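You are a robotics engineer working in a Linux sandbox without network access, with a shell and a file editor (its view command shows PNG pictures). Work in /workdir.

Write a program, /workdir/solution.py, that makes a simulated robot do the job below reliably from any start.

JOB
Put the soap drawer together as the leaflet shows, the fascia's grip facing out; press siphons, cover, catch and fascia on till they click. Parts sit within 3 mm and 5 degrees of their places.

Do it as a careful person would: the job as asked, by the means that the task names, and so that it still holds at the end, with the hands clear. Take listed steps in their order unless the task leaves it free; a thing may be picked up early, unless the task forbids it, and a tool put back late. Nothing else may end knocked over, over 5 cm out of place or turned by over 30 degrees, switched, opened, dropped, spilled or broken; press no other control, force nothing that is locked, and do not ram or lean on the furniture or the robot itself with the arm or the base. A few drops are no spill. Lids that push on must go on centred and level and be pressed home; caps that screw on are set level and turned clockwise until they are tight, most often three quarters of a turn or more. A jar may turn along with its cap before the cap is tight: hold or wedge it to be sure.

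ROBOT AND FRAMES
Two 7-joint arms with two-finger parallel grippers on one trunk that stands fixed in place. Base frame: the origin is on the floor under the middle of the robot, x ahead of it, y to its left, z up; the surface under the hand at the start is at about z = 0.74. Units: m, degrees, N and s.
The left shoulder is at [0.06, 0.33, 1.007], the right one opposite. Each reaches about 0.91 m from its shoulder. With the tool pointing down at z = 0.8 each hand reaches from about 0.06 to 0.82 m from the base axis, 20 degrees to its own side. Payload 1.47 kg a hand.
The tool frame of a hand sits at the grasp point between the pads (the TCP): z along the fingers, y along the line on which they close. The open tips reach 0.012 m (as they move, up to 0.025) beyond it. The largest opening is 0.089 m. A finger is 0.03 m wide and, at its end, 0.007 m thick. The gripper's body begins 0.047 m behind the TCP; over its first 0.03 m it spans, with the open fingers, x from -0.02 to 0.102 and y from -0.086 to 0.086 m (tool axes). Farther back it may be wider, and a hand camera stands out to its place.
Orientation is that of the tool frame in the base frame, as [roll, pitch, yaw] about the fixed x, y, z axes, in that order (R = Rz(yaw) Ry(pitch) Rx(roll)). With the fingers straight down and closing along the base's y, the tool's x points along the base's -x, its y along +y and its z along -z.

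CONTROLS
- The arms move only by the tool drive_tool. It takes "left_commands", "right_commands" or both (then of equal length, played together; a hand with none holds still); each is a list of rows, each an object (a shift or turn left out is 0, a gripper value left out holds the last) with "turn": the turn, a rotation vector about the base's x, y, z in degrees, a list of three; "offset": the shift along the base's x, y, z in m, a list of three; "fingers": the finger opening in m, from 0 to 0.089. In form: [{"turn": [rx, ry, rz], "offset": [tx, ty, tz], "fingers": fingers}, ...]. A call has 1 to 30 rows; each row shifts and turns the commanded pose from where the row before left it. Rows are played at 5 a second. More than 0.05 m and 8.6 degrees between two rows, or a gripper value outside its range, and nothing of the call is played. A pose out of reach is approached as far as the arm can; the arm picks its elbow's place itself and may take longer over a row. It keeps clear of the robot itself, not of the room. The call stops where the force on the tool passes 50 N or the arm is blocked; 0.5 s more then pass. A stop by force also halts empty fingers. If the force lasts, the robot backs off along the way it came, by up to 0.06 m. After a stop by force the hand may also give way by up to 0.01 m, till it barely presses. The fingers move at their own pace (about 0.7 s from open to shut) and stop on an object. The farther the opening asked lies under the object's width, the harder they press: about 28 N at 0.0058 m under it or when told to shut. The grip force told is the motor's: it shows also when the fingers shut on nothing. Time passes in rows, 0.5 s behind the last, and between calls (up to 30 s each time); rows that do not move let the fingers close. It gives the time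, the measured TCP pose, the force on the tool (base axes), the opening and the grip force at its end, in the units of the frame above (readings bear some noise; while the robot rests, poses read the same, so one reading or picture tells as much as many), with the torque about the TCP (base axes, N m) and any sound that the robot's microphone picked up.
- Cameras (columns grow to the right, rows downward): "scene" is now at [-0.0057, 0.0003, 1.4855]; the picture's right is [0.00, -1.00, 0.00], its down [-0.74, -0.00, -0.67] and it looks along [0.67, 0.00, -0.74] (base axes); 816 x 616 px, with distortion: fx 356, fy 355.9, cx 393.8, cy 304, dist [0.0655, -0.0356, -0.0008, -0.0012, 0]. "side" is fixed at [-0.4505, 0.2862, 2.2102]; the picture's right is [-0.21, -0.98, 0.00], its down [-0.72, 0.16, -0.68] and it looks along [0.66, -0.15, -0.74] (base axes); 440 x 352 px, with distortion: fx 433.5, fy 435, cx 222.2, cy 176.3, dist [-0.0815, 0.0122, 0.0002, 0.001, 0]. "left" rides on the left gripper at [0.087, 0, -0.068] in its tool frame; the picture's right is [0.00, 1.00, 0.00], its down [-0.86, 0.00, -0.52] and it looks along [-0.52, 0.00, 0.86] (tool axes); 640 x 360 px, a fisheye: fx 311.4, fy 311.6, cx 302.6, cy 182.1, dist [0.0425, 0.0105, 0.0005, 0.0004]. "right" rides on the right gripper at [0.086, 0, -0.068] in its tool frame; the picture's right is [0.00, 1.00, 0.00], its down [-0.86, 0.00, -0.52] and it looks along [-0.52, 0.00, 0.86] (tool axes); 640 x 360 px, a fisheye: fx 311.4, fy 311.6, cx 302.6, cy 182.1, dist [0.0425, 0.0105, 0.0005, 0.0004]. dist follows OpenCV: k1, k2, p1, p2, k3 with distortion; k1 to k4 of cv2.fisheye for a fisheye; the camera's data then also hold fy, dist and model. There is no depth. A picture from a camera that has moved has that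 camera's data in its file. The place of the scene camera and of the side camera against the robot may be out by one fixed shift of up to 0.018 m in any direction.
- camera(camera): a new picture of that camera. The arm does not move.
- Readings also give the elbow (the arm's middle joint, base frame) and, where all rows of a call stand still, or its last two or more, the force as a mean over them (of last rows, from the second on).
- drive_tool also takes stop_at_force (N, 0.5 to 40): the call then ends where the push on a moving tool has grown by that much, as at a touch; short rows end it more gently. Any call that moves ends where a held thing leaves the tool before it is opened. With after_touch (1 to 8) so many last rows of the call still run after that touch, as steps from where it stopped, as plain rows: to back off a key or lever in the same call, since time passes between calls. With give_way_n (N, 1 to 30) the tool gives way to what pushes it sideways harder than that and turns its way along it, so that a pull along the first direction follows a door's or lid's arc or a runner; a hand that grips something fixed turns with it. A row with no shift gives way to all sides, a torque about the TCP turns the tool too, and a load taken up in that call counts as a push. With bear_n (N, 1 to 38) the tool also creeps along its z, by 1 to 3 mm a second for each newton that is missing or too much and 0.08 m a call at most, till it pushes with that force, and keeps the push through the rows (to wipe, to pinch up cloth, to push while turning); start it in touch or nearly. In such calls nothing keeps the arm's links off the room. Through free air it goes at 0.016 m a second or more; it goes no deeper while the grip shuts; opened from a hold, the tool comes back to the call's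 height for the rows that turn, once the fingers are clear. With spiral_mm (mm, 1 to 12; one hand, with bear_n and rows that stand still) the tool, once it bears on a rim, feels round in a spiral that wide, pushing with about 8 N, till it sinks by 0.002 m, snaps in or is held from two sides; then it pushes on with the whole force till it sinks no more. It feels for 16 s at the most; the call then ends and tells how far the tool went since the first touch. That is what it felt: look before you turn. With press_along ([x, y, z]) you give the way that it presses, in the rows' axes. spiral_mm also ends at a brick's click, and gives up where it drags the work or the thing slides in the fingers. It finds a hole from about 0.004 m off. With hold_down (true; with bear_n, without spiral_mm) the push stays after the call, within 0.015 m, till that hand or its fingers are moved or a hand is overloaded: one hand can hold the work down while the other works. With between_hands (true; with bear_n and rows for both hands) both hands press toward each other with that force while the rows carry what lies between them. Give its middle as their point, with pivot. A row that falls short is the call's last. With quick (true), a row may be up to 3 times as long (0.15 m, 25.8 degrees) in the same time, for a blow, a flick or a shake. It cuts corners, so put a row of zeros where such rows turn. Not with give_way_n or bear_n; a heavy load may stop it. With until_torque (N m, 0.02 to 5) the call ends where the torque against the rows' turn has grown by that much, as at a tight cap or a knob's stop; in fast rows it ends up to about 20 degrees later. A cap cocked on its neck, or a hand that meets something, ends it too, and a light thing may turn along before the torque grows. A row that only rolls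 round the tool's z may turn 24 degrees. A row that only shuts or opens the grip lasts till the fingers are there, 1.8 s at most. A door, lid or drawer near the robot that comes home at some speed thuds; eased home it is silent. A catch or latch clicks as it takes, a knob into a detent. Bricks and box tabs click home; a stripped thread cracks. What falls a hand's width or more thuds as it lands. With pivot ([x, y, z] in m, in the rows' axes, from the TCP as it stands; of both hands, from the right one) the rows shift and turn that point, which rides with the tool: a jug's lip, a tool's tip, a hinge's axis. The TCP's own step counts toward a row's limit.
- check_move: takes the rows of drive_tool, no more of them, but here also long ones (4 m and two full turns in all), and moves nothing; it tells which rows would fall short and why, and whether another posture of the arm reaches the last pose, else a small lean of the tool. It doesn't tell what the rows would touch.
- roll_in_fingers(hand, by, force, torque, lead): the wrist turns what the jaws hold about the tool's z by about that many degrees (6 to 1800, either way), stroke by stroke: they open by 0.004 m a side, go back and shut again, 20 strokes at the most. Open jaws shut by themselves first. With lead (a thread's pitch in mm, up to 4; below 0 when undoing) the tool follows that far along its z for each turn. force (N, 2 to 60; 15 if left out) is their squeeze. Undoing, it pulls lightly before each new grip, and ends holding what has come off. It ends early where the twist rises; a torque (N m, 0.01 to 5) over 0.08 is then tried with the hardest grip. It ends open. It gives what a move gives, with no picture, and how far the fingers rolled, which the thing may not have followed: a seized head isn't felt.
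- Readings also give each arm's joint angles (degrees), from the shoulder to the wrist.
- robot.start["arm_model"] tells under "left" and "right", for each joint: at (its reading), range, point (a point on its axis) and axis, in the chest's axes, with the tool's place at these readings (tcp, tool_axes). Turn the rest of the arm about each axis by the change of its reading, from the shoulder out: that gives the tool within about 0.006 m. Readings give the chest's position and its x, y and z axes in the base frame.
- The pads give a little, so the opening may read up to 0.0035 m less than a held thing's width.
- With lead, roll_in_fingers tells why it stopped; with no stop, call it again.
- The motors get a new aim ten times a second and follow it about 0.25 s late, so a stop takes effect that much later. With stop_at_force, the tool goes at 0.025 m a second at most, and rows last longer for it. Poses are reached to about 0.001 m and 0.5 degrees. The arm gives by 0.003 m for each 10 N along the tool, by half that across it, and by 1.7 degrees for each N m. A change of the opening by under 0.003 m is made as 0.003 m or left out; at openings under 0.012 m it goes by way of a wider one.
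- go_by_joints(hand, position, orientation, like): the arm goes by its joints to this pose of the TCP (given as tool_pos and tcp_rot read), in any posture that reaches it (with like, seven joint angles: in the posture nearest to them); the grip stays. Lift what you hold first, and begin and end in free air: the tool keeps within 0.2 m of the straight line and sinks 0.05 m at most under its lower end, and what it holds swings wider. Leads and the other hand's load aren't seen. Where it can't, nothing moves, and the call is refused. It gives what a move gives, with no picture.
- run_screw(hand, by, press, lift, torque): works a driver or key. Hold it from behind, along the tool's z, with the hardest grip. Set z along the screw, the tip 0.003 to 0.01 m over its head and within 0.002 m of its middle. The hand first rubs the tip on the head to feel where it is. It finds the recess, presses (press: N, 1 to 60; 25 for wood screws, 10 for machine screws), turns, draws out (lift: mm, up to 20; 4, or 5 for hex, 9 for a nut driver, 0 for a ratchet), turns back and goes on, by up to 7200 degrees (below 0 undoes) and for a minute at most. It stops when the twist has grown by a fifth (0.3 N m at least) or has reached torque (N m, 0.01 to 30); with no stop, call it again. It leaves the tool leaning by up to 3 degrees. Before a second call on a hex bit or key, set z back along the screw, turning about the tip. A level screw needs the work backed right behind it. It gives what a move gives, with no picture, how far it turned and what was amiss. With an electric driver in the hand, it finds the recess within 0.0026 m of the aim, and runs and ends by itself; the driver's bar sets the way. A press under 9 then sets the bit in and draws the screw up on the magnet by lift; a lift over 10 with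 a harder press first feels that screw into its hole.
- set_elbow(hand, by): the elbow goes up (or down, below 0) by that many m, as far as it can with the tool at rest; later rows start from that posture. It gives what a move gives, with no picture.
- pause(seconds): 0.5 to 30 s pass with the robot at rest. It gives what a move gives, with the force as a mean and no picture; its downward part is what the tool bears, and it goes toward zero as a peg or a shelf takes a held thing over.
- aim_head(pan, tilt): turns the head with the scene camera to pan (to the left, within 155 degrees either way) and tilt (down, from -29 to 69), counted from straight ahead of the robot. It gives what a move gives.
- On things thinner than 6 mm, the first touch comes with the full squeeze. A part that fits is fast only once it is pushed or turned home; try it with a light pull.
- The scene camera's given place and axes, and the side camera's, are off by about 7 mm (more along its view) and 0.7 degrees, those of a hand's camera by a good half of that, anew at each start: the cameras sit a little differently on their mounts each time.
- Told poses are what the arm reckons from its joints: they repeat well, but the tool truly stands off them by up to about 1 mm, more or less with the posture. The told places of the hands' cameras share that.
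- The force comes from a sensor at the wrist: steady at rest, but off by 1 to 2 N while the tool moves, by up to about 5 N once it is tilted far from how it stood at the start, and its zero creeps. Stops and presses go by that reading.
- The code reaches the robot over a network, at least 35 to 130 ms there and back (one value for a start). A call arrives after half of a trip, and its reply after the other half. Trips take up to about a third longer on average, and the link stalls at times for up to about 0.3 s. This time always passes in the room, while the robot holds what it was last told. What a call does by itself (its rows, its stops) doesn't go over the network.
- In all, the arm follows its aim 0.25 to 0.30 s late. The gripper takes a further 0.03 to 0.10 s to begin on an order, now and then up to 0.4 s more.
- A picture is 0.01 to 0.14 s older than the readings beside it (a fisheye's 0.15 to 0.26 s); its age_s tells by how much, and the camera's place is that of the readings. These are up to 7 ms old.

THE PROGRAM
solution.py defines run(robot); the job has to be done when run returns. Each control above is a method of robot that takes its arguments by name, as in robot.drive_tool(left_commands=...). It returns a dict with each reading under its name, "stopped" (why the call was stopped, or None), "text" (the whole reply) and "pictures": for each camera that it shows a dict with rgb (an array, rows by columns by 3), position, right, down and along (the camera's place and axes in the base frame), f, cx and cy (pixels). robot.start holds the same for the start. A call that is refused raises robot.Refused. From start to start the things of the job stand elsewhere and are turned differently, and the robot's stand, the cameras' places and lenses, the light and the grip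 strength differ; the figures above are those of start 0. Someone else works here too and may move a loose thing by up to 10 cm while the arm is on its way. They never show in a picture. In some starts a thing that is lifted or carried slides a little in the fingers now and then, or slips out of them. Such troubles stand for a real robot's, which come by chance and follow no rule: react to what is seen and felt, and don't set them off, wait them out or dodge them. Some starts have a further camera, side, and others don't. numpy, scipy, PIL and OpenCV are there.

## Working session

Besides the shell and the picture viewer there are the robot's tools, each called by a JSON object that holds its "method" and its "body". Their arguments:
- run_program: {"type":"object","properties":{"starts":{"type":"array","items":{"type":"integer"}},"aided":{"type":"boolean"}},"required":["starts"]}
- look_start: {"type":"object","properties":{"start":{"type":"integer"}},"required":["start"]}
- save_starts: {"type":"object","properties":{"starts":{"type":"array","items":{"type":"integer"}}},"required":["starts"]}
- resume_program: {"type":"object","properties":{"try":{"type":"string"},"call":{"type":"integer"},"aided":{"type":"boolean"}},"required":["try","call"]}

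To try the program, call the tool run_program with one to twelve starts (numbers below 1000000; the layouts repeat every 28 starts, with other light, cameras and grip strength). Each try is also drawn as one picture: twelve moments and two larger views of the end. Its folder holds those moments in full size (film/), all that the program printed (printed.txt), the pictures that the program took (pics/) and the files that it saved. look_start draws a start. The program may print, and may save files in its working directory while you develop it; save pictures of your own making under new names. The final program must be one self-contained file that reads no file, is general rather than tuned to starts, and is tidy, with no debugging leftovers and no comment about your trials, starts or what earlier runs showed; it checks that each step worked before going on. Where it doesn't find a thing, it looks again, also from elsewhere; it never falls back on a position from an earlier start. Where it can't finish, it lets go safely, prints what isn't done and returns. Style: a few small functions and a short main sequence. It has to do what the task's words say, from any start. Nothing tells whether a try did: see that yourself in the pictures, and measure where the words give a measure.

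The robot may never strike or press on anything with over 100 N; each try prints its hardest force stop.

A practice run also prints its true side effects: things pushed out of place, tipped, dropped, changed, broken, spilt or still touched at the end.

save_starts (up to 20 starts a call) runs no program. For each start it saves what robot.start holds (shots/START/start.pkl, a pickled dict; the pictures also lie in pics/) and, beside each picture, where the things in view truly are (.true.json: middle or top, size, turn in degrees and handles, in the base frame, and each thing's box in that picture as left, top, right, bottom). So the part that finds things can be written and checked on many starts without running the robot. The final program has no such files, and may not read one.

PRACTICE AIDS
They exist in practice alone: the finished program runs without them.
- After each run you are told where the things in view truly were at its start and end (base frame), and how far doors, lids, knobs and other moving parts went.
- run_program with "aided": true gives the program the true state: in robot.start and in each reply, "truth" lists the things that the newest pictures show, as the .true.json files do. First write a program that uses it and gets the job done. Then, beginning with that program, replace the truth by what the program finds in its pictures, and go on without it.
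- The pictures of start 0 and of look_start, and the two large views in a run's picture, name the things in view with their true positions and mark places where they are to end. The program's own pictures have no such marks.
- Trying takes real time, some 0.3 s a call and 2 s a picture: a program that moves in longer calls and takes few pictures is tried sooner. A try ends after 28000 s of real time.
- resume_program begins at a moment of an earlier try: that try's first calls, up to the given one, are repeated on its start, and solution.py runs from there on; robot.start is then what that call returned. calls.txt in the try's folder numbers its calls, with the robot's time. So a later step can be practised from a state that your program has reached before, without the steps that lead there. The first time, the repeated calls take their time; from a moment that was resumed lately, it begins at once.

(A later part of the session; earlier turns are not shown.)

```bash
cd /workdir; cat src/f_find.py src/g_plan.py
```

```text
# ---------------------------------------------------------------- finding things

@dataclass
class Sighting:
    """One way in which a thing may lie, and how well the pictures bear it out."""
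    pose: np.ndarray
    support: float
    score: float


def around(point, radius):
    return (*np.maximum(point[:2] - radius, AREA[:2]), *np.minimum(point[:2] + radius, AREA[2:]))


def starting_poses(bench, name, shots, area, anyhow):
    """Rough poses of a thing, each with how far it may be off."""
    kind, boxes = KINDS[name], bench.boxes(name, margin=1)
    known = [bench.poses[name]] if name in bench.poses else []
    if name == "leaflet":
        return [(pose, (15, 15, 0, 0, 0, 6)) for pose in leaflet_guesses(shots, area)]
    rough = known + [lifted(pose, FLOOR * bench.in_shell(name, pose)) for pose in guesses(kind, shots, area, boxes)]
    if name in PLATES and "block" in bench.poses:
        rough += [bench.poses["block"] @ quarter @ slot for quarter in (UPRIGHT, turn(z=90)) for slot in SLOTS]
    tumbled = known + tumbled_guesses(kind, shots, area, boxes) if anyhow else []
    return [(pose, ON_TABLE) for pose in rough] + [(pose, ANYHOW) for pose in tumbled]


def recognise(bench, name, shots, area, anyhow=False):
    """The distinct ways in which the thing may lie in the area, the likeliest first."""
    kind, boxes, found = KINDS[name], bench.boxes(name, margin=1), []
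    for guess, spread in starting_poses(bench, name, shots, area, anyhow):
        pose, support = refine(kind, shots, guess, boxes, spread)
        if filled(kind, shots, pose, boxes):
            evidence = evidence_for(kind, shots, pose, boxes)
            trusted = name in bench.sure and kind.alike(pose, bench.poses[name], 150 if name == "shell" else 15)
            trusted = trusted or name in PLATES and pose[2, 2] > 0.9
            found.append(Sighting(pose, support, support + (-0.06 if spread is ANYHOW else 0.5 * evidence + 0.3 * trusted)))
    least = max([0.15 if anyhow else 0.2, *(one.support - 0.2 for one in found)])
    found = sorted((one for one in found if one.support > least), key=lambda one: -one.score)
    return [one for i, one in enumerate(found) if not any(kind.alike(one.pose, better.pose) for better in found[:i])]


def update(bench, name, shots, area, anyhow=False):
    """Notes where the shots show the thing; returns the ways of lying that are still in question."""
    if name in PLATES and "block" in bench.poses:
        update(bench, "block", shots, around(bench.poses["block"][:3, 3], 170))
    found = recognise(bench, name, shots, area, anyhow)
    found = [one for one in found if one.score > found[0].score - 0.18]
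    if found:
        bench.poses[name] = found[0].pose
        plain = not anyhow and (len(found) == 1 or not KINDS[name].holes)
        (bench.sure.add if plain else bench.sure.discard)(name)
    return found


def look(bench, arms, target, distance, wish):
    """A picture of the target from the easiest place; wish(tools, eyes) adds to the cost of places."""
    boxes, choices = bench.boxes(margin=15), []
    for arm in arms:
        ahead = heading_of(target - arm.shoulder)
        options = np.array(list(product((0, 20, 40, 55), range(0, 360, 30), (0, 60, 140))))
        tools = np.array([shift(*target) @ turn(z=ahead) @ turn(y=-lean) @ turn(z=heading) @ DOWN
                          @ shift(z=-distance - more) for lean, heading, more in options])
        eyes = apply(tools, [CAMERA])[:, 0]
        costs = ease(bench, arm, tools, OPEN, boxes) + wish(tools, eyes) + options[:, 0] / 100 + options[:, 2] / 100
        costs += 2 * ramp(unit(eyes - target)[:, 2], 0.6, 0.3) + 3 * ramp(room(tools, hand_balls(OPEN), []), 40, 20)
        costs += 5 * hidden(eyes, target + 25 * unit(eyes - target), [b for b in bench.boxes() if gap(target, [b]) > 8])
        choices.append((costs.min(), arm, tools[costs.argmin()]))
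    cost, arm, tool = min(choices, key=lambda choice: choice[0])
    if not np.isfinite(cost):
        raise Failed("there is no place to look from")
    park(bench, bench.other(arm))
    travel(bench, arm, tool, OPEN)
    return arm.snap()


def novelty(shots):
    """A wish for places unlike those of these shots."""
    return lambda tools, _: sum(2 * ramp(apart(tools, shot.tool)[1], 100, 0) for shot in shots)


def survey(bench, heading=90):
    """Pictures of the whole table from high up."""
    shots = []
    for arm, side in zip(bench.arms, (1, -1)):
        park(bench, bench.other(arm))
        for y in (100, 340):
            travel(bench, arm, shift(570, side * y, 320) @ turn(z=side * heading) @ turn(y=15) @ DOWN, OPEN)
            shots.append(arm.snap())
    return shots


def take_stock(bench, shots, names):
    """Finds these things anew in pictures of the whole table; they are yet to be seen from close by."""
    for name in names:
        bench.poses.pop(name, None)
    bench.sure -= {*names}
    for name in names:
        update(bench, name, shots, AREA)
    bench.sure -= {*names} - {"shell"}


def loose(bench):
    return [name for name in KINDS if name not in (*bench.seated, "leaflet", "shell")]


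def places(bench, name):
    """Where to look for a thing: where it was, where new surveys of the table show it, and in the shell."""
    kind = KINDS[name]
    if name in bench.poses:
        yield kind.centre(bench.poses[name])
    for heading in (90, -90):
        shots = survey(bench, heading)
        update(bench, "shell", shots, AREA)
        take_stock(bench, shots, loose(bench))
        if name in bench.poses:
            yield kind.centre(bench.poses[name])
        if kind.seat:
            yield blob(kind, shots, AREA, bench.boxes(name))
            yield KINDS["shell"].centre(bench.poses["shell"])


def inspect(bench, name, target):
    """The ways a thing may lie near the target, seen from close by and from as many sides as that takes."""
    kind, shots, rivals, anyhow = KINDS[name], [], [], False
    for count in range(4):
        poses = [one.pose for one in rivals] or [bench.poses.get(name, UPRIGHT)]
        normals = np.reshape([pose[:3, :3] @ face[0] for pose in poses for face in kind.holes], (-1, 3))

        def wish(tools, eyes):
            facing = unit(eyes - target) @ normals.T
            return novelty(shots)(tools, eyes) - 1.5 * ramp(facing if rivals else abs(facing), 0.3, 0.65).sum(1)

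        shots.append(look(bench, bench.arms, target, 50 + 0.55 * kind.size, wish))
        anyhow = bool(kind.seat) and count > 1 and (anyhow or not rivals or rivals[0].support < 0.45)
        rivals = update(bench, name, shots, around(target, 120 + kind.size / 2), anyhow)
        if rivals:
            before, target = target, kind.centre(rivals[0].pose)
            decided = name in bench.sure or anyhow
            if decided and rivals[0].support > 0.45 and norm(target - before) < 40 and count >= bench.upset:
                break
        elif count > 1:
            break
    return rivals


def locate(bench, name):
    """Finds a thing; tells whether it is seen clearly. If not, the least vague sighting is noted, if any."""
    visited, vague = [], []
    for target in places(bench, name):
        if all(norm((target - other)[:2]) > 50 for other in visited):
            visited.append(target)
            vague += inspect(bench, name, target)[:1]
            if vague and vague[-1].support > 0.35:
                return True
    if name == "shell":
        raise Failed("the shell is not to be seen")
    bench.poses.pop(name, None)
    bench.sure.discard(name)
    if vague:
        bench.poses[name] = max(vague, key=lambda one: one.support).pose
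    return False


def sits(bench, name):
    """Whether a picture along the shell's compartments shows the part in its seat."""
    kind, shots = KINDS[name], []
    for _ in range(2):
        shell = bench.poses["shell"]
        target = kind.centre(shell @ bench.seated[name])

        def wish(tools, eyes):
            return novelty(shots)(tools, eyes) + 4 * abs(unit(eyes - target) @ shell[:3, 0])

        shots.append(look(bench, bench.arms, target, 60 + 0.4 * kind.size, wish))
        update(bench, "shell", shots[-1:], around(shell[:3, 3], 200))
        seat = bench.poses["shell"] @ bench.seated[name]
        pose, support = refine(kind, shots[-1:], seat, bench.boxes(name), (1, 1, 2, 1.5, 1.5, 1.5))
        if support > 0.4 and kind.alike(seat, pose, 4, 4):
            return True
    return False


def calibrate(bench, arm):
    """Finds how the camera truly sits on the hand, from views of the shell's rim from all sides."""
    shots, places = [], []
    for _ in range(9):
        shot = look(bench, [arm], apply(bench.poses["shell"], [(0, 0, RIM)])[0], 190, novelty(shots[-3:]))
        if update(bench, "shell", [shot], around(bench.poses["shell"][:3, 3], 240)):
            shots.append(shot)
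            places.append(bench.poses["shell"][:3, 3])
        if len(shots) >= 4:
            rough = shift(*np.mean(places[-4:], 0) - places[-1]) @ bench.poses["shell"]
            if fit_mount(bench, arm, shots[-4:], rough):
                return
    raise Failed(f"the {arm.side} camera could not be calibrated")


def fit_mount(bench, arm, shots, rough):
    """Fits the camera's mount, the shell's pose and a little play for each shot; tells if they agree."""
    cameras = [shot.camera for shot in shots]

    def unpack(x):
        return twist(x[:6] * (5, 5, 7, 0.5, 0.5, 0.5)), rough @ twist([*x[6:9] * (6, 6, 0.5), 0, 0, 2 * x[9]])

    def place(x, i):
        mount, pose = unpack(x)
        return cameras[i] @ inv(cameras[i] @ mount) @ shift(*0.25 * x[10 + 3 * i:13 + 3 * i]) @ pose

    x, support = fit(KINDS["shell"], shots, place, 10 + 3 * len(shots), [], (18, 14, 10, 7, 5, 3, 3, 1.5, 1.5))
    if support < 0.5 or abs(x).max() > 5:
        return False
    mount, pose = unpack(x)
    arm.mount, arm.table = arm.mount @ mount, arm.table + pose[2, 3]
    bench.poses["shell"] = shift(z=-pose[2, 3]) @ pose
    return True


def get_bearings(bench):
    """Finds the leaflet and the shell, calibrates both cameras on the shell, then finds all the rest."""
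    for heading in (90, -90, 150):
        shots = survey(bench, heading)
        take_stock(bench, shots, ["leaflet", "shell"])
        if "shell" in bench.poses and "leaflet" in bench.poses:
            for arm in bench.arms[::-1]:
                calibrate(bench, arm)
            return take_stock(bench, shots, ["leaflet", *loose(bench)])
    raise Failed("the shell and the leaflet are not to be seen")


# ---------------------------------------------------------------- planning

ROUGH = 3.0     # a grasp that costs this much will do to move a part, but not to seat it
RELEASE = 10.0


@dataclass
class Grasp:
    name: str
    tool: np.ndarray        # the tool's pose for the pick
    hold: np.ndarray        # the thing's pose in the tool frame
    width: float
    opening: float
    cost: float
    origin: np.ndarray = None   # where to put the thing back, if that is a good place


@dataclass
class Move:
    cost: float
    arm: Arm
    grasp: Grasp
    target: np.ndarray


def grasps(name, pose):
    """The ways to grip a resting thing from above: plumb or leaning, and square to it or askew."""
    kind, found = KINDS[name], []
    vertical = np.argmax(abs(pose[2, :3]))
    up = np.eye(3)[vertical] * np.sign(pose[2, vertical])
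    for corners, axis, side in product(kind.solids, {0, 1, 2} - {vertical}, (1, -1)):
        frame = np.eye(4)
        frame[:3, :3] = np.transpose([np.cross(side * np.eye(3)[axis], up), side * np.eye(3)[axis], up])
        handle = apply(inv(frame), corners)
        (length, width, height), middle = np.ptp(handle, axis=0), (handle.min(0) + handle.max(0)) / 2
        depth = min(kind.depth if up[2] > 0 else 26, height - min(2.5, height / 5))
        round_about = kind.symmetry > 2 and vertical == 2
        skews = (0, 14, -14, 30, -30) if kind.size < 150 else (0,)
        for lean, skew in product((0, 15, -15, 28, -28, 35, -35, 45, -45, 58, -58), skews):
            for along in (-15, 65, -65) if length > 150 else {0, 3.5 * np.sign(lean) * (length < 30)}:
                tip = middle + (along, 0, height / 2 - depth + 15 * abs(np.sin(np.radians(lean))))
                square = frame @ shift(*tip) @ turn(y=lean) @ DOWN @ shift(z=-tip_depth(min(width, OPEN)))
                tool = pose @ frame @ shift(*tip) @ turn(z=skew) @ inv(frame @ shift(*tip)) @ square
                cost = abs(lean) / 40 + 0.7 * (axis != kind.pinch and not round_about) + (abs(along) > 60) * (ROUGH if up[2] > 0 else 0.5)
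                cost += (ROUGH + abs(skew) / 20) * (skew != 0 and not round_about) + ROUGH * (corners is not kind.solids[-1])
                opening = min(OPEN, width + 22 + abs(skew) / 2 * (not round_about))
                if width < 76 and depth > 11 * abs(np.sin(np.radians(2 * lean))) * (up[2] > 0):
                    found.append(Grasp(name, tool, inv(square), width, opening, cost))
    return found


def picks(bench, arm, name, pose, goal=None, limit=np.inf):
    """The grasps that the arm can take, the easiest first, with their costs.

    If a goal is given, only those count that keep the hand off the table there.
    """
    kind, found = KINDS[name], []
    own = [] if name == "shell" or kind.symmetry > 2 else bounds(pose, kind.solids)
    boxes = bench.boxes(name, margin=2) + own
    options = [grasp for grasp in grasps(name, pose) if grasp.cost < limit
               and (goal is None or room(goal @ inv(grasp.hold), hand_balls(grasp.width), []) > 1.5)]
    for opening in {grasp.opening for grasp in options}:
        group = [grasp for grasp in options if grasp.opening == opening]
        costs = ease(bench, arm, np.array([grasp.tool for grasp in group]), opening, boxes, (backed, lifted))
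        found += [(cost + grasp.cost, grasp) for cost, grasp in zip(costs, group) if np.isfinite(cost)]
    return sorted(found, key=lambda pick: pick[0])


def placings(bench, arm, grasp, targets, extra):
    """The moves that set a held thing down at the targets; `extra` is added to their costs."""
    boxes = bench.boxes(grasp.name, margin=1)
    costs = extra + ease(bench, arm, targets @ inv(grasp.hold), grasp.width + RELEASE, boxes, (backed, lifted))
    return [Move(cost, arm, grasp, target) for cost, target in zip(costs, targets) if np.isfinite(cost)]


def moves(bench, name, pose, targets, extra=0.0, limit=np.inf):
    """The ways to take a thing from its pose to one of the targets with one hand, the best first."""
    found = []
    for arm in bench.arms if len(targets) else ():
        options = (placings(bench, arm, grasp, targets, cost + extra)
                   for cost, grasp in picks(bench, arm, name, pose, targets[0], limit))
        found += [move for group in islice(filter(None, options), 3) for move in group]
    return sorted(found, key=lambda move: move.cost)


def plan_insert(bench, name, pose):
    kind = KINDS[name]
    if pose[2, 2] < 0.9 and name not in PLATES:
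        return None
    found = moves(bench, name, pose, bench.poses["shell"] @ shift(*kind.seat) @ kind.turns, limit=ROUGH)
    return found[0] if found else None


def leeway(bench, name, poses):
    """How far a thing at each of these poses is from all others, with room kept for the fascia."""
    kept = [KINDS["fascia"].solids[0] + KINDS["fascia"].seat]
    boxes = bench.boxes(name) + ([] if name == "shell" else bounds(bench.poses["shell"], kept))
    return gap(apply(poses, skin(KINDS[name].solids + kept * (name == "shell"), 30)), boxes).min(-1)


def spots(bench, name, rest):
    """Free poses within easy reach for a thing that rests in this way, and how far each is out of the way."""
    kind = KINDS[name]
    grid = np.array(list(product(range(350, 660, 30), range(-480, 481, 30), [0])), float)
    here = kind.centre(bench.poses.get(name, bench.poses["shell"]))
    reaches = np.array([norm((grid - arm.shoulder)[:, :2], axis=1) for arm in bench.arms])
    costs = norm(grid - here, axis=1) / 500 + ramp(reaches.min(0), 520, 700) + 0.5 * ramp(reaches.max(0), 560, 700)
    costs += 4 * ramp(gap(grid, bench.boxes(name)), 75 + kind.size / 3, 20)
    chosen = []
    while len(chosen) < 12:
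        chosen.append((grid[costs.argmin()], costs.min()))
        costs += 3 * ramp(norm(grid - chosen[-1][0], axis=1), 90, 0)
    poses = np.array([kind.resting(rest, x, y, yaw) for (x, y, _), _ in chosen for yaw in range(0, 360, 30)])
    free = leeway(bench, name, poses) > 25
    return poses[free], np.repeat([cost for _, cost in chosen], 12)[free]


def next_cost(bench, name, pose):
    """What the step costs that takes a part on from this pose: to its seat, or up on its feet."""
    if pose[2, 2] > 0.9 or name in PLATES:
        move = plan_insert(bench, name, pose)
        return move.cost if move else np.inf
    goal = None if name == "fascia" else UPRIGHT
    return min((cost for arm in bench.arms for cost, _ in picks(bench, arm, name, pose, goal, ROUGH)), default=np.inf)


def best_onward(bench, name, options):
    """Of these moves, the one that is best together with the step after it, at the cost of both."""
    tried = []
    for move in sorted(options, key=lambda move: move.cost):
        if len(tried) < 30 and sum(np.isfinite(cost) for cost, _ in tried) < 5:
            if not any(KINDS[name].alike(move.target, old.target, 5, 5) for _, old in tried):
                tried.append((move.cost + next_cost(bench, name, move.target), move))
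    cost, move = min(tried, key=lambda pair: pair[0], default=(np.inf, None))
    return replace(move, cost=cost) if np.isfinite(cost) else None


def plan_transfer(bench, name, rest):
    """A move that leaves a part resting in this way, within easy reach."""
    pose = bench.poses[name]
    limit = ROUGH if rest[2, 2] - pose[2, 2] > 0.5 else np.inf
    return best_onward(bench, name, moves(bench, name, pose, *spots(bench, name, rest), limit))


def plan_fetch(bench, name):
    """A move that sets a part down on a free place just as it is, to come to rest there."""
    pose = bench.poses[name]
    found = moves(bench, name, pose, *spots(bench, name, shift(*-pose[:3, 3]) @ pose))
    return found[0] if found else None


def awkwardness(bench, poses):
    """How hard the seats are to reach with the shell at each of these poses."""
    total = 0
    for name in ORDER:
        if name not in bench.seated:
            seats = apply(poses, [KINDS[name].seat])[:, 0]
            here = bench.poses.get(name, bench.poses["shell"])[:3, 3]
            nearest = min(bench.arms, key=lambda arm: norm(here - arm.shoulder))
            total += np.min([(np.maximum(0, norm((seats - arm.shoulder)[:, :2], axis=1) - 620) / 45) ** 2
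                             + arm.crossing(seats) + (arm is not nearest) * (9 if name in PLATES else 0.5)
                             for arm in bench.arms], 0)
    return total


def plan_shell(bench):
    """A move that makes the seats clearly easier to reach, if there is one."""
    pose = bench.poses["shell"]
    now = awkwardness(bench, pose[None])[0] + 20 * (leeway(bench, "shell", pose) < 8)
    poses = np.array([shift(x, y) @ turn(z=yaw) @ shift(*-pose[:3, 3]) @ pose for x, y, yaw in
                      product(range(420, 700, 30), range(-240, 421, 30), range(-180, 180, 30))])
    distance, angle = apart(poses, pose)
    costs = awkwardness(bench, poses) + distance / 200 + angle / 150
    for i in np.flatnonzero(costs < now - 2):
        free = leeway(bench, "shell", poses[i])
        costs[i] += ramp(free, 90, 25) if free > 25 else np.inf
    best = [i for i in np.argsort(costs)[:60] if costs[i] < now - 2]
    found = moves(bench, "shell", pose, poses[best], costs[best])
    return found[0] if found else None


def hands_apart(first, second):
    """The gap between the hands of two grasps on one thing."""
    a, b = (hand_balls(grasp.opening) for grasp in (first, second))
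    distances = norm(apply(inv(first.hold), a[:, :3])[:, None] - apply(inv(second.hold), b[:, :3]), axis=-1)
    return (distances - a[:, None, 3] - b[:, 3]).min()


def plan_handover(bench, name):
    """One move up to a meeting place, and one by the other hand from there to a standing pose."""
    meetings = np.array([shift(x, y, 190) @ turn(z=yaw) @ turn(x=roll * np.sign(bench.poses[name][2, 1])) for x, y, yaw, roll in
                         product((450, 540), (-80, 0, 80), range(0, 360, 30), (35, 55))])
    boxes, options = bench.boxes(name, margin=20), []
    targets, extra = spots(bench, name, UPRIGHT)
    for giver in bench.arms:
        taker = bench.other(giver)
        takes = [(grasp, ease(bench, taker, meetings @ inv(grasp.hold), grasp.opening, boxes, (backed,)))
                 for grasp in grasps(name, UPRIGHT) if grasp.cost < 0.4]
        for cost, first in picks(bench, giver, name, bench.poses[name])[:8]:
            giving = cost + ease(bench, giver, meetings @ inv(first.hold), OPEN, boxes, (backed,))
            for second, taking in takes:
                costs = giving + taking + second.cost
                if np.isfinite(costs.min()) and hands_apart(first, second) > 12:
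                    options.append((Move(costs.min(), giver, first, meetings[costs.argmin()]), second))
    for up, second in sorted(options, key=lambda option: option[0].cost)[:4]:
        down = best_onward(bench, name, placings(bench, bench.other(up.arm), second, targets, extra))
        if down:
            return up, down
    return None


def tilts(end):
    """The shell's poses as it is tipped over the rim at its back (1) or front (-1), that rim just over the origin."""
    poses = [turn(x=-end * angle) @ shift(0, -end * 110, -RIM) for angle in range(0, 136, 15)]
    return np.array([lifted(pose, 18 - apply(pose, np.vstack(KINDS["shell"].bulk))[:, 2].min()) for pose in poses])


def plan_tipping(bench):
    """An arm, a grasp on a side wall of the shell, and the tool's way as it tips the shell out over a free place."""
    boxes, options = bench.boxes("shell", *bench.seated, margin=10), []
    pours = np.array([shift(x, y) @ turn(z=yaw) for x, y, yaw in
                      product(range(400, 701, 50), range(-400, 401, 50), range(0, 360, 30))])
    for arm, end, heading, lean in product(bench.arms, (1, -1), (90, -90), (45, 30)):
        tips = shift(-83.5 * end, 5 - 20 * end, RIM - 19) @ turn(x=lean * end) @ turn(z=heading) @ DOWN
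        hold = shift(z=tip_depth(3)) @ inv(tips)
        grasp = Grasp("shell", bench.poses["shell"] @ inv(hold), hold, 3, 25, (45 - lean) / 10)
        cost = grasp.cost + ease(bench, arm, grasp.tool[None], 25, bench.boxes("shell", margin=2), (backed, lifted))[0]
        if np.isfinite(cost):
            run_out = apply(pours, [(0, end * y, 0) for y in (0, 80, 200)])
            crowding = 4 * ramp(gap(run_out[:, :2], bench.boxes()).min(1), 130, 30)
            crowding += norm((run_out[:, 2] - (600, 0, 0)) / (90, 200, 1), axis=1)
            best = np.argsort(crowding)[:150]
            shells = pours[best, None] @ tilts(end)
            costs = ease(bench, arm, np.vstack(shells[:, ::3]) @ inv(hold), 3, boxes).reshape(150, -1).mean(1) + crowding[best]
            costs[gap(apply(shells, KINDS["shell"].points), boxes).min((1, 2)) < 0] = np.inf
            options.append((cost + costs.min(), arm, grasp, shells[costs.argmin()] @ inv(hold)))
    cost, *plan = min(options, key=lambda option: option[0], default=[np.inf])
    return plan if np.isfinite(cost) else None


def plan_touch(bench, arm, name, points, leans, ways=()):
    """The cost and the tool pose with which the shut fingers best touch one of these points from above."""
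    ahead = heading_of(points[0] - arm.shoulder)
    options = [(lean, heading) for lean in leans for heading in ((90, -90) if lean else range(0, 360, 30))]
    tools = np.array([shift(*point) @ turn(z=ahead) @ turn(y=-lean) @ turn(z=heading) @ DOWN @ shift(z=-tip_depth(0))
                      for point in points for lean, heading in options])
    costs = ease(bench, arm, tools, 0, bench.boxes(name, margin=2), (lifted, *ways)) + 5 * (1 + tools[:, 2, 2])
    return costs.min(), tools[costs.argmin()]


def plan_drag(bench, name):
    """An arm, a tool pose that presses on the top of a part, and the shifts that draw it nearer."""
    kind, pose, options = KINDS[name], bench.poses[name], []
    corners, body = kind.solids[-1], skin(kind.solids, 15)
    points = apply(pose, skin([kind.middle + (corners - kind.middle) * np.clip(1 - 36 / np.ptp(corners, axis=0), 0, 0.5)], 30))
    points[:, 2] = kind.centre(pose)[2] + np.ptp(body, axis=0)[abs(pose[2, :3]).argmax()] / 2
    boxes = bench.boxes(name, margin=3)
    least = min(0, gap(apply(pose, body), boxes).min() - 2)
    for arm, aside, length, first in product(bench.arms, range(-250, 251, 50), (170, 130, 90, 50), (0, 1)):
        ahead = turn(z=heading_of(kind.centre(pose) - arm.shoulder))
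        pulls = [shift(*apply(ahead, [step])[0]) for step in ((0, first * aside, 0), (-length, aside, 0))]
        swept = np.array(line(pose, pulls[0] @ pose) + line(pulls[0] @ pose, pulls[1] @ pose))
        distance = norm((kind.centre(swept[-1]) - arm.shoulder)[:2])
        if gap(apply(swept, body), boxes).min() > least:
            options.append((max(distance, 630) / 40 + (length + abs(aside)) / 200 + first / 10, arm, pulls))
    for _, arm, pulls in sorted(options, key=lambda option: option[0])[:12]:
        ways = [lambda tools, pull=pull: pull @ tools for pull in pulls]
        cost, tool = plan_touch(bench, arm, name, np.unique(points.round(), axis=0), (25, 40, 52), ways)
        if np.isfinite(cost):
            return arm, tool, pulls
    return None
```

```bash
cd /workdir; cat src/h_job.py; echo ------; cat dev/dbg.py
```

```text
# ---------------------------------------------------------------- handling

UNDER_HAND = (4, 4, 0.7, 0.3, 0.3, 2)
NUDGES = [(0, 0), (1.5, 0), (-1.5, 0), (0, 1.5), (0, -1.5), *product((1.7, -1.7), repeat=2), (3, 0), (-3, 0), (0, 3), (0, -3)]
PATIENCE = 1500     # seconds for one part


def touch(arm, goal, force, pace=1.0):
    """Goes slowly toward the goal till something pushes back; tells whether it did."""
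    return bool(arm.play(rows_between(arm.pose, goal, pace), stop_at_force=force))


def back_off(arm, distance=HOVER):
    arm.play(rows_between(arm.pose, backed(arm.pose, distance), 14))


def close_on(bench, arm, grasp, origin):
    arm.grip(0)
    if arm.opening < 2 or abs(arm.opening - grasp.width) > (12 if origin is None else 4.5):
        raise Failed(f"the fingers missed the {grasp.name}")
    arm.held, bench.carrier = replace(grasp, origin=origin), (arm, grasp)


def seen_hold(arm, shot):
    """The held part's pose in the tool frame as a picture shows it; it may have sagged since the grip."""
    held, kind = arm.held, KINDS[arm.held.name]
    if arm.opening < held.width - 5:
        arm.held = None
        raise Failed(f"the {held.name} slipped out of the fingers")
    level = shot.tool @ turn(y=np.degrees(np.arctan2(-shot.tool[2, 0], -shot.tool[2, 2])))
    spread = (0.6, 1, 2.5, 0.7, 0.5, 1) if kind.size < 50 else (1.2, 1, 2.5, 0.7, 2, 1)
    pose, support = refine(kind, [shot], shot.tool @ held.hold, [], spread, level)
    if support < 0.25:
        raise Failed(f"the {held.name} does not sit in the fingers as it should")
    return inv(shot.tool) @ pose


def pick(bench, arm, grasp):
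    """Looks once more from just above, grips the thing and lifts it."""
    name, kind, planned = grasp.name, KINDS[grasp.name], bench.poses[grasp.name]
    hover = backed(grasp.tool)
    bench.misses += 1
    park(bench, bench.other(arm))
    opening = OPEN if room(hover, hand_balls(OPEN), bench.boxes()) > 12 else grasp.opening
    travel(bench, arm, hover, opening, then=[grasp.tool])
    seen = recognise(bench, name, [arm.snap()], around(kind.centre(planned), 120 + kind.size / 2))
    if not seen or not kind.alike(planned, seen[0].pose, 8, 12):
        raise Failed(f"the {name} is not where it was")
    pose = min(seen[0].pose @ kind.turns, key=lambda one: apart(one, planned)[1])
    tool = pose @ inv(planned) @ grasp.tool
    arm.move(backed(tool, 30), opening=grasp.opening)
    arm.move(tool, pace=4, stop_at_force=8)
    close_on(bench, arm, grasp, pose if name in bench.sure else None)
    del bench.poses[name]
    arm.move(lifted(arm.pose, 25), pace=8)
    bench.misses = 0


def let_go(arm):
    """Opens the fingers a little and draws them back."""
    arm.grip(arm.opening + RELEASE)
    arm.held = None
    back_off(arm)


def put_down(bench, arm, target):
    name, tool = arm.held.name, target @ inv(arm.held.hold)
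    travel(bench, arm, lifted(tool, 35), floor=15 if name == "shell" else 85, then=[tool])
    touch(arm, lifted(tool, 7), 6, 4) or touch(arm, lifted(tool, -3), 3)
    if arm.pose[2, 3] > tool[2, 3] + (25 if name in ("shell", "fascia") else 12):
        raise Failed(f"something is in the way of the {name}")
    let_go(arm)
    bench.poses[name] = target


def carry_out(bench, move):
    pick(bench, move.arm, move.grasp)
    put_down(bench, move.arm, move.target)


def hand_over(bench, up, down):
    """One hand lifts the part and holds it out; the other takes it and stands it on the table."""
    giver, taker = up.arm, down.arm
    pick(bench, giver, up.grasp)
    travel(bench, giver, up.target @ inv(giver.held.hold))
    hold = seen_hold(giver, giver.snap())
    pose = giver.pose @ hold
    travel(bench, taker, backed(pose @ inv(down.grasp.hold)), OPEN, then=[pose @ inv(down.grasp.hold)])
    pose, support = refine(KINDS[up.grasp.name], [taker.snap()], pose, arm_boxes(giver), (3, 2, 2, 1, 2, 1), pose)
    if support < 0.3:
        raise Failed(f"the {up.grasp.name} is not where it should be held out")
    taker.move(pose @ inv(down.grasp.hold), opening=down.grasp.opening, pace=5, stop_at_force=8)
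    close_on(bench, taker, down.grasp, down.target)
    let_go(giver)
    back_off(giver, 30)
    park(bench, giver)
    put_down(bench, taker, down.target)


def drag(bench, name, arm, tool, pulls):
    """Presses lightly on the top of a part that can't be gripped where it is, and draws it nearer."""
    park(bench, bench.other(arm))
    travel(bench, arm, lifted(tool, 30), 0, then=[tool, *(pull @ tool for pull in pulls)])
    if not touch(arm, lifted(tool, -25), 4, 2):
        raise Failed(f"the {name} was not felt")
    way = [arm.pose, arm.pose, *(pull @ arm.pose for pull in pulls)]
    arm.play([row for a, b in zip(way, way[1:]) for row in rows_between(a, b, 9)], bear_n=5, press_along=[0, 0, -1])
    back_off(arm)
    bench.poses[name] = pulls[-1] @ bench.poses[name]


def tip_out(bench, arm, grasp, way):
    """Tips what has fallen into the shell out on the table, and stands the shell back."""
    pick(bench, arm, grasp)
    bench.doubtful |= {name for name in bench.seated if name in (*PLATES, *bench.unclicked)}
    travel(bench, arm, lifted(way[0], 30), floor=45, then=way)
    arm.move(*way, pace=8)
    arm.play([{"offset": [0, 0, step]} for step in (0.03, -0.015) * 4])
    arm.move(*lifted(way[::-1], 60))
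    put_down(bench, arm, arm.held.origin)


def line_up(bench, arm, seat, hold):
    """Holds the part just over its seat, by pictures of the rim and the part; returns the part's hold."""
    for _ in range(4):
        goal = bench.poses["shell"] @ seat @ inv(hold)
        travel(bench, arm, lifted(goal, RIM + 10 - seat[2, 3]), then=[goal])
        shot = arm.snap()
        hold = seen_hold(arm, shot)
        boxes = bounds(shot.tool @ hold, KINDS[arm.held.name].solids, 2) + bench.boxes(*bench.poses, margin=2)
        shell, support = refine(KINDS["shell"], [shot], bench.poses["shell"], boxes, UNDER_HAND)
        if support < 0.6:
            raise Failed("the shell is not where it was")
        bench.poses["shell"] = shell
        if apart(shell @ seat @ inv(hold), goal)[0] < 7:
            return hold
    raise Failed(f"the {arm.held.name} does not settle over its seat")


def lower_in(bench, arm, seat):
    """Lowers the part into its seat, feeling round a little if it catches on the way."""
    hold, height = arm.held.hold, RIM + 8 - seat[2, 3]
    for along, across in NUDGES:
        hold = line_up(bench, arm, seat, hold)
        goal = bench.poses["shell"] @ seat @ inv(hold)
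        sideways = goal[:3, 1] * (1, 1, 0)
        goal = shift(*along * np.cross(sideways, (0, 0, 1)) + across * sideways) @ goal
        arm.move(lifted(goal, height))
        touch(arm, lifted(goal, 5), 7, 4) or touch(arm, lifted(goal, -5), 5)
        if arm.pose[2, 3] < goal[2, 3] + 3.5 or "snap" in arm.heard:
            return
        arm.move(lifted(goal, height), pace=10)
    raise Failed(f"the {arm.held.name} does not go into its seat")


def press(arm, forces):
    """Presses down, harder each time, till a click has been heard; tells whether it has."""
    for force in forces:
        if "snap" not in arm.heard:
            touch(arm, lifted(arm.pose, -2 - force / 3), force)
    return "snap" in arm.heard


def press_on_top(bench, name):
    """Presses a part home with the tips of the shut fingers; tells whether that gave a click."""
    top = apply(bench.poses["shell"] @ bench.seated[name], [(0, 0, KINDS[name].solids[-1][:, 2].max())])
    cost, tool, arm = min(((*plan_touch(bench, arm, name, top, (0, 20, 35)), arm) for arm in bench.arms),
                          key=lambda option: option[0])
    if not np.isfinite(cost):
        return False
    park(bench, bench.other(arm))
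    travel(bench, arm, lifted(tool, 30), 0, then=[tool])
    arm.heard = ""
    touch(arm, lifted(tool, -6), 4, 2)
    if not press(arm, (25, 40)):
        arm.play(rows_between(arm.pose, lifted(arm.pose, -16), 0.8))
    arm.play(rows_between(arm.pose, lifted(tool, 40), 10))
    return "snap" in arm.heard


def insert(bench, move):
    """Takes a part to its seat and presses it home; what gives no click is looked at."""
    arm, name, kind = move.arm, move.grasp.name, KINDS[move.grasp.name]
    seat = inv(bench.poses["shell"]) @ move.target
    pick(bench, arm, move.grasp)
    arm.heard = ""
    try:
        lower_in(bench, arm, seat)
        press(arm, (14, 24, 34) * kind.clicks)
    except Failed:
        if arm.held or norm((arm.pose @ move.grasp.hold)[:2, 3] - move.target[:2, 3]) > 20:
            raise
    let_go(arm)
    bench.seated[name] = seat
    if "snap" not in arm.heard:
        bench.doubtful.add(name)


def secure(bench, name):
    """Makes sure of a part that was left at its seat without a click."""
    if not sits(bench, name):
        bench.poses[name] = bench.poses["shell"] @ bench.seated.pop(name)
        bench.doubtful.remove(name)
        raise Failed(f"the {name} did not end in its seat")
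    if KINDS[name].clicks and not press_on_top(bench, name):
        bench.unclicked.append(name)
    bench.doubtful.remove(name)


# ---------------------------------------------------------------- the job

def gripping_step(bench, name):
    """The best step that takes a part to its seat or to a better place for that, if it can be gripped."""
    if name in bench.sure:
        direct = plan_insert(bench, name, bench.poses[name])
        if name == "fascia" and bench.poses[name][2, 2] < 0.9:
            if pair := plan_handover(bench, name):
                return partial(hand_over, bench, *pair)
        elif not direct or direct.cost > 5:
            move = plan_transfer(bench, name, ON_FRONT if name in PLATES else UPRIGHT)
            if move and (not direct or move.cost < direct.cost):
                return partial(carry_out, bench, move)
        if direct:
            return partial(insert, bench, direct)
    move = plan_transfer(bench, name, KINDS[name].rests[0]) or plan_fetch(bench, name)
    return move and partial(carry_out, bench, move)


def freeing_step(bench, name):
    """A step that frees a part which can't be gripped, or which the shell may hide."""
    bench.misses = 0
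    if name not in bench.poses or bench.in_shell(name, bench.poses[name]):
        if plan := plan_tipping(bench):
            bench.poses.pop(name, None)
            return partial(tip_out, bench, *plan)
    if name in bench.poses and (plan := plan_drag(bench, name)):
        return partial(drag, bench, name, *plan)
    raise Failed(f"there is no way to take the {name}")


def advance(bench, name):
    """Takes a part one step nearer to its seat."""
    if name in bench.seated:
        return secure(bench, name)
    step = locate(bench, name) and bench.misses < 3 and gripping_step(bench, name) or freeing_step(bench, name)
    step()


def bring_near(bench, name):
    if move := plan_shell(bench):
        carry_out(bench, move)
        locate(bench, name)


def set_down(bench, arm):
    """Puts a held thing back where it was taken, or else lowers it where the hand is."""
    with suppress(Failed):
        if arm.held.origin is not None:
            put_down(bench, arm, arm.held.origin)
    with suppress(Failed):
        if arm.held:
            touch(arm, lifted(arm.pose, -room(arm.pose, load_balls(arm, OPEN), []) - 2), 4, 4)
            let_go(arm)


def recover(bench):
    """Frees both hands after a failure, and notes where to look for a thing that was dropped."""
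    for arm in sorted(bench.arms, key=lambda arm: bool(arm.held)):
        if arm.held:
            set_down(bench, arm)
        elif room(arm.pose, hand_balls(arm.opening), bench.boxes() + arm_boxes(bench.other(arm))) < 45:
            let_go(arm)
    if bench.carrier and bench.carrier[1].name not in (*bench.poses, *bench.seated):
        arm, grasp = bench.carrier
        kind, pose = KINDS[grasp.name], arm.pose @ grasp.hold
        bench.poses[grasp.name] = kind.resting(kind.rests[0], *kind.centre(pose)[:2], heading_of(pose[:3, 0]))


def attempt(bench, step, name):
    """Takes a step, looking afresh at the shell if the one before failed; tells whether it went well."""
    try:
        if bench.upset:
            locate(bench, "shell")
        step(bench, name)
        bench.upset = False
    except Failed as problem:
        print(f"Trying again, as {problem}.")
        bench.upset = True
        recover(bench)
        bench.sure -= {name} - {"shell"}
    return not bench.upset


def unfinished(bench):
    return [name for name in ORDER if name not in bench.seated or name in bench.doubtful]


def assemble(bench):
    """Works on the first part that is not yet home, till all are or one has taken too long."""
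    spent, readings = Counter(), bench.arms[0].readings
    while unfinished(bench):
        name, begun = unfinished(bench)[0], readings["clock"]
        if spent[name] > PATIENCE:
            raise Failed(f"the {name} could not be put in place")
        attempt(bench, advance, name)
        spent[name] += 10 + readings["clock"] - begun


def run(robot):
    bench = Bench(robot)
    try:
        get_bearings(bench)
        any(attempt(bench, bring_near, "shell") for _ in range(3))
        assemble(bench)
        for arm in bench.arms:
            park(bench, arm)
    except Failed as problem:
        print(f"Stopping, as {problem}.")
    missing = unfinished(bench) + bench.unclicked
    print("Not home: " + ", ".join(missing) if missing else "The soap drawer is together.")
------


# ---- development wrapper
import pickle as _pk, time as _tm, traceback as _tb, inspect as _in
np.set_printoptions(precision=1,suppress=True,linewidth=170)
_LOG=[]; _T0=_tm.time(); _STATE={'calls':0}; _OUT=[]
_TN={'shell':'soap drawer shell','gate':'liquid gate','divider':'prewash divider','cover':'softener cover','catch':'release catch','fascia':'drawer fascia','block':'slotted block'}
def dbg(*a):
    b=_STATE.get('bench'); r=b.arms[0].readings if b else {}
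    line=' '.join(['[%3.0f|c%d|p%d]'%(r.get('clock',0),_STATE['calls'],len(_LOG)-1)]+[('%.2f'%x if isinstance(x,(float,np.floating)) else str(x)) for x in a])
    with open('log.txt','a') as f: f.write(line+'\n')
def pz(T):
    return '(%.1f %.1f %.1f | %.1f %.1f %.1f)'%(*T[:3,3],*Rotation.from_matrix(T[:3,:3]).as_euler('zyx',degrees=True)[::-1])
def _lean(T): return np.degrees(np.arccos(min(1,-T[2,2])))
def _show(m): return m and '%s c%.1f lean %.0f>%.0f w%.0f g%.1f at(%.0f,%.0f)'%(m.arm.side[0],m.cost,_lean(m.grasp.tool),_lean(m.target@inv(m.grasp.hold)),m.grasp.width,m.grasp.cost,*m.target[:2,3])
def _truth(name):
    for o in _STATE.get('truth') or []:
        if o['name']==_TN.get(name,name): return 'true(%.0f %.0f %.0f y%.0f t%.0f)'%(*(np.array(o['centre'])*1000-(0,0,740)),o['yaw'],o['tilt'])
    return ''
def _wrap(name,before=None,after=None,owner=None):
    f=getattr(owner,name) if owner else globals().get(name)
    if f is None: return
    def g(*a,**k):
        s=before(*a,**k) if before else None
        r=f(*a,**k)
        if after: after(r,s,*a,**k)
        return r
    setattr(owner,name,g) if owner else globals().__setitem__(name,g)
def _bench(r,s,self,robot): _STATE['bench']=self
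_wrap('__init__',after=_bench,owner=Bench)
def _shot(r,s,self,arm,picture):
    b=_STATE['bench']; self.index=len(_LOG)
    tag=[f.function for f in _in.stack(0)[1:12] if f.function not in('g','_shot','snap','__init__','look')][0]
    _LOG.append(dict(tag=tag,cam=arm.side,pic=picture,mount=arm.mount.copy(),table=arm.table,colour=arm.table_colour,poses=dict(b.poses),seated=dict(b.seated),
        held=arm.held and (arm.held.name,arm.held.hold.copy()),truth=arm.readings.get('truth'),state={k:v for k,v in arm.readings.items() if k not in('pictures','arm_model','text','truth')}))
_wrap('__init__',after=_shot,owner=Shot)
def _call(r,s,self,control,**k):
    _STATE['calls']+=1
    if r.get('truth'): _STATE['truth']=r['truth']
    with open('replies.txt','a') as f: f.write('#%d %s %s %s\n%s\n'%(_STATE['calls'],self.side,control,{a:(b if 'commands' not in a else len(b)) for a,b in k.items()},r['text']))
    snd=[l for l in r['text'].splitlines() if 'sound' in l or 'heard' in l or 'microphone' in l]
    if r.get('stopped') and 'as much as was asked' not in r['stopped'] or snd: dbg('   ',self.side,control,'stopped:',str(r.get('stopped'))[:110],snd or '')
_wrap('call',after=_call,owner=Arm)
def _cf(r,s,self,poses):
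    _STATE['calls']+=1
    if not r: dbg('    cannot follow',self.side,pz(poses[-1]),self.joints)
_wrap('can_follow',after=_cf,owner=Arm)
def _upd(r,s,bench,name,shots,area):
    dbg('  see',name,' | '.join('s%.2f e%.1f up%.0f'%(o.support,o.evidence,o.pose[2,2]) for o in r),r and '(%.1f %.1f) y%.0f'%(*KINDS[name].centre(r[0].pose)[:2],np.degrees(np.arctan2(r[0].pose[1,0],r[0].pose[0,0]))),'sure' if name in bench.sure else '',_truth(name))
_wrap('update',after=_upd)
_wrap('fit_mount',after=lambda r,s,bench,arm,shots,rough: dbg('mount',arm.side,r,len(shots),pz(arm.mount),'table %.2f'%arm.table,pz(bench.poses['shell']),'sup',_STATE['support']))
def _fit(r,s,*a): _STATE['support']=r[1]
_wrap('fit',after=_fit)
def _hold(r,s,arm,shot):
    k=KINDS[arm.held.name]; c=k.centre(arm.pose@r); tl=np.degrees(np.arccos(min(1,(arm.pose@r)[2,2]))); _STATE['hold']=r
    dbg('  hold',arm.held.name,'w%.1f'%arm.opening,'s',_STATE['sup'],'d',k.centre(r)-k.centre(arm.held.hold),difference(arm.held.hold,r)[1],'est(%.0f %.0f %.0f t%.0f)'%(*c,tl),_truth(arm.held.name))
_wrap('seen_hold',after=_hold)
def _ref(r,s,kind,shots,pose,boxes,spread=None,*a):
    _STATE['sup']=r[1]
    f=_in.stack(0)[2].function
    if f in('line_up','sits','hand_over'): dbg('  refit',f,'s%.2f'%r[1],*difference(pose,r[0]))
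    elif f=='seen_hold' and r[1]<0.25: dbg('  poor hold s%.2f'%r[1])
_wrap('refine',after=_ref)
_wrap('line_up',after=lambda r,s,b,arm,seat,h: _STATE.__setitem__('goal',b.poses['shell']@seat@inv(r)))
_wrap('sits',after=lambda r,s,b,n: dbg('SITS',n,r,_truth(n),_truth('shell')))
def _touch(r,s,arm,goal,force,*a):
    if r or force>7: dbg('  touch %.0fN'%force,r,'z %.1f'%arm.pose[2,3],'from goal %s'%(arm.pose[:3,3]-_STATE['goal'][:3,3]) if 'goal' in _STATE and norm(arm.pose[:2,3]-_STATE['goal'][:2,3])<20 else 'left %.1f'%(arm.pose[2,3]-goal[2,3]),'SNAP'*('snap' in arm.heard))
_wrap('touch',after=_touch)
_wrap('swing',before=lambda self,*a: dbg('  swing',self.side,self.joints),owner=Arm)
_wrap('press_on_top',after=lambda r,*a: dbg('TOP PRESS',r))
_wrap('carry_out',before=lambda b,m: dbg('MOVE',m.grasp.name,_show(m)))
_wrap('insert',before=lambda b,m: dbg('INSERT',m.grasp.name,_show(m)),after=lambda r,s,b,m: (_STATE.get('truth') and m.arm.snap(),dbg('DONE',m.grasp.name,'DOUBT'*(m.grasp.name in b.doubtful),_truth(m.grasp.name),_truth('shell'))))
_wrap('hand_over',before=lambda b,u,d: dbg('HAND',_show(u),'/',_show(d)))
_wrap('drag',before=lambda b,n,arm,tool,pulls: dbg('DRAG',n,arm.side,pz(tool),*[p[:2,3] for p in pulls]))
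def _failed(r,s,self,*a): dbg('!! Failed:',*a,*([pz(x.pose) for x in _STATE['bench'].arms] if 'slipped' in a[0] else []))
_wrap('__init__',after=_failed,owner=Failed)
_run=run
def run(robot):
    try: _run(robot)
    except BaseException as e:
        dbg('CRASH',_tb.format_exc()); print('CRASH',repr(e))
    finally:
        dbg('seated',list(_STATE['bench'].seated))
        dbg('END real %.0f cpu %.0f'%(_tm.time()-_T0,_tm.process_time()))
        _pk.dump(_LOG,open('log.pkl','wb'))
```

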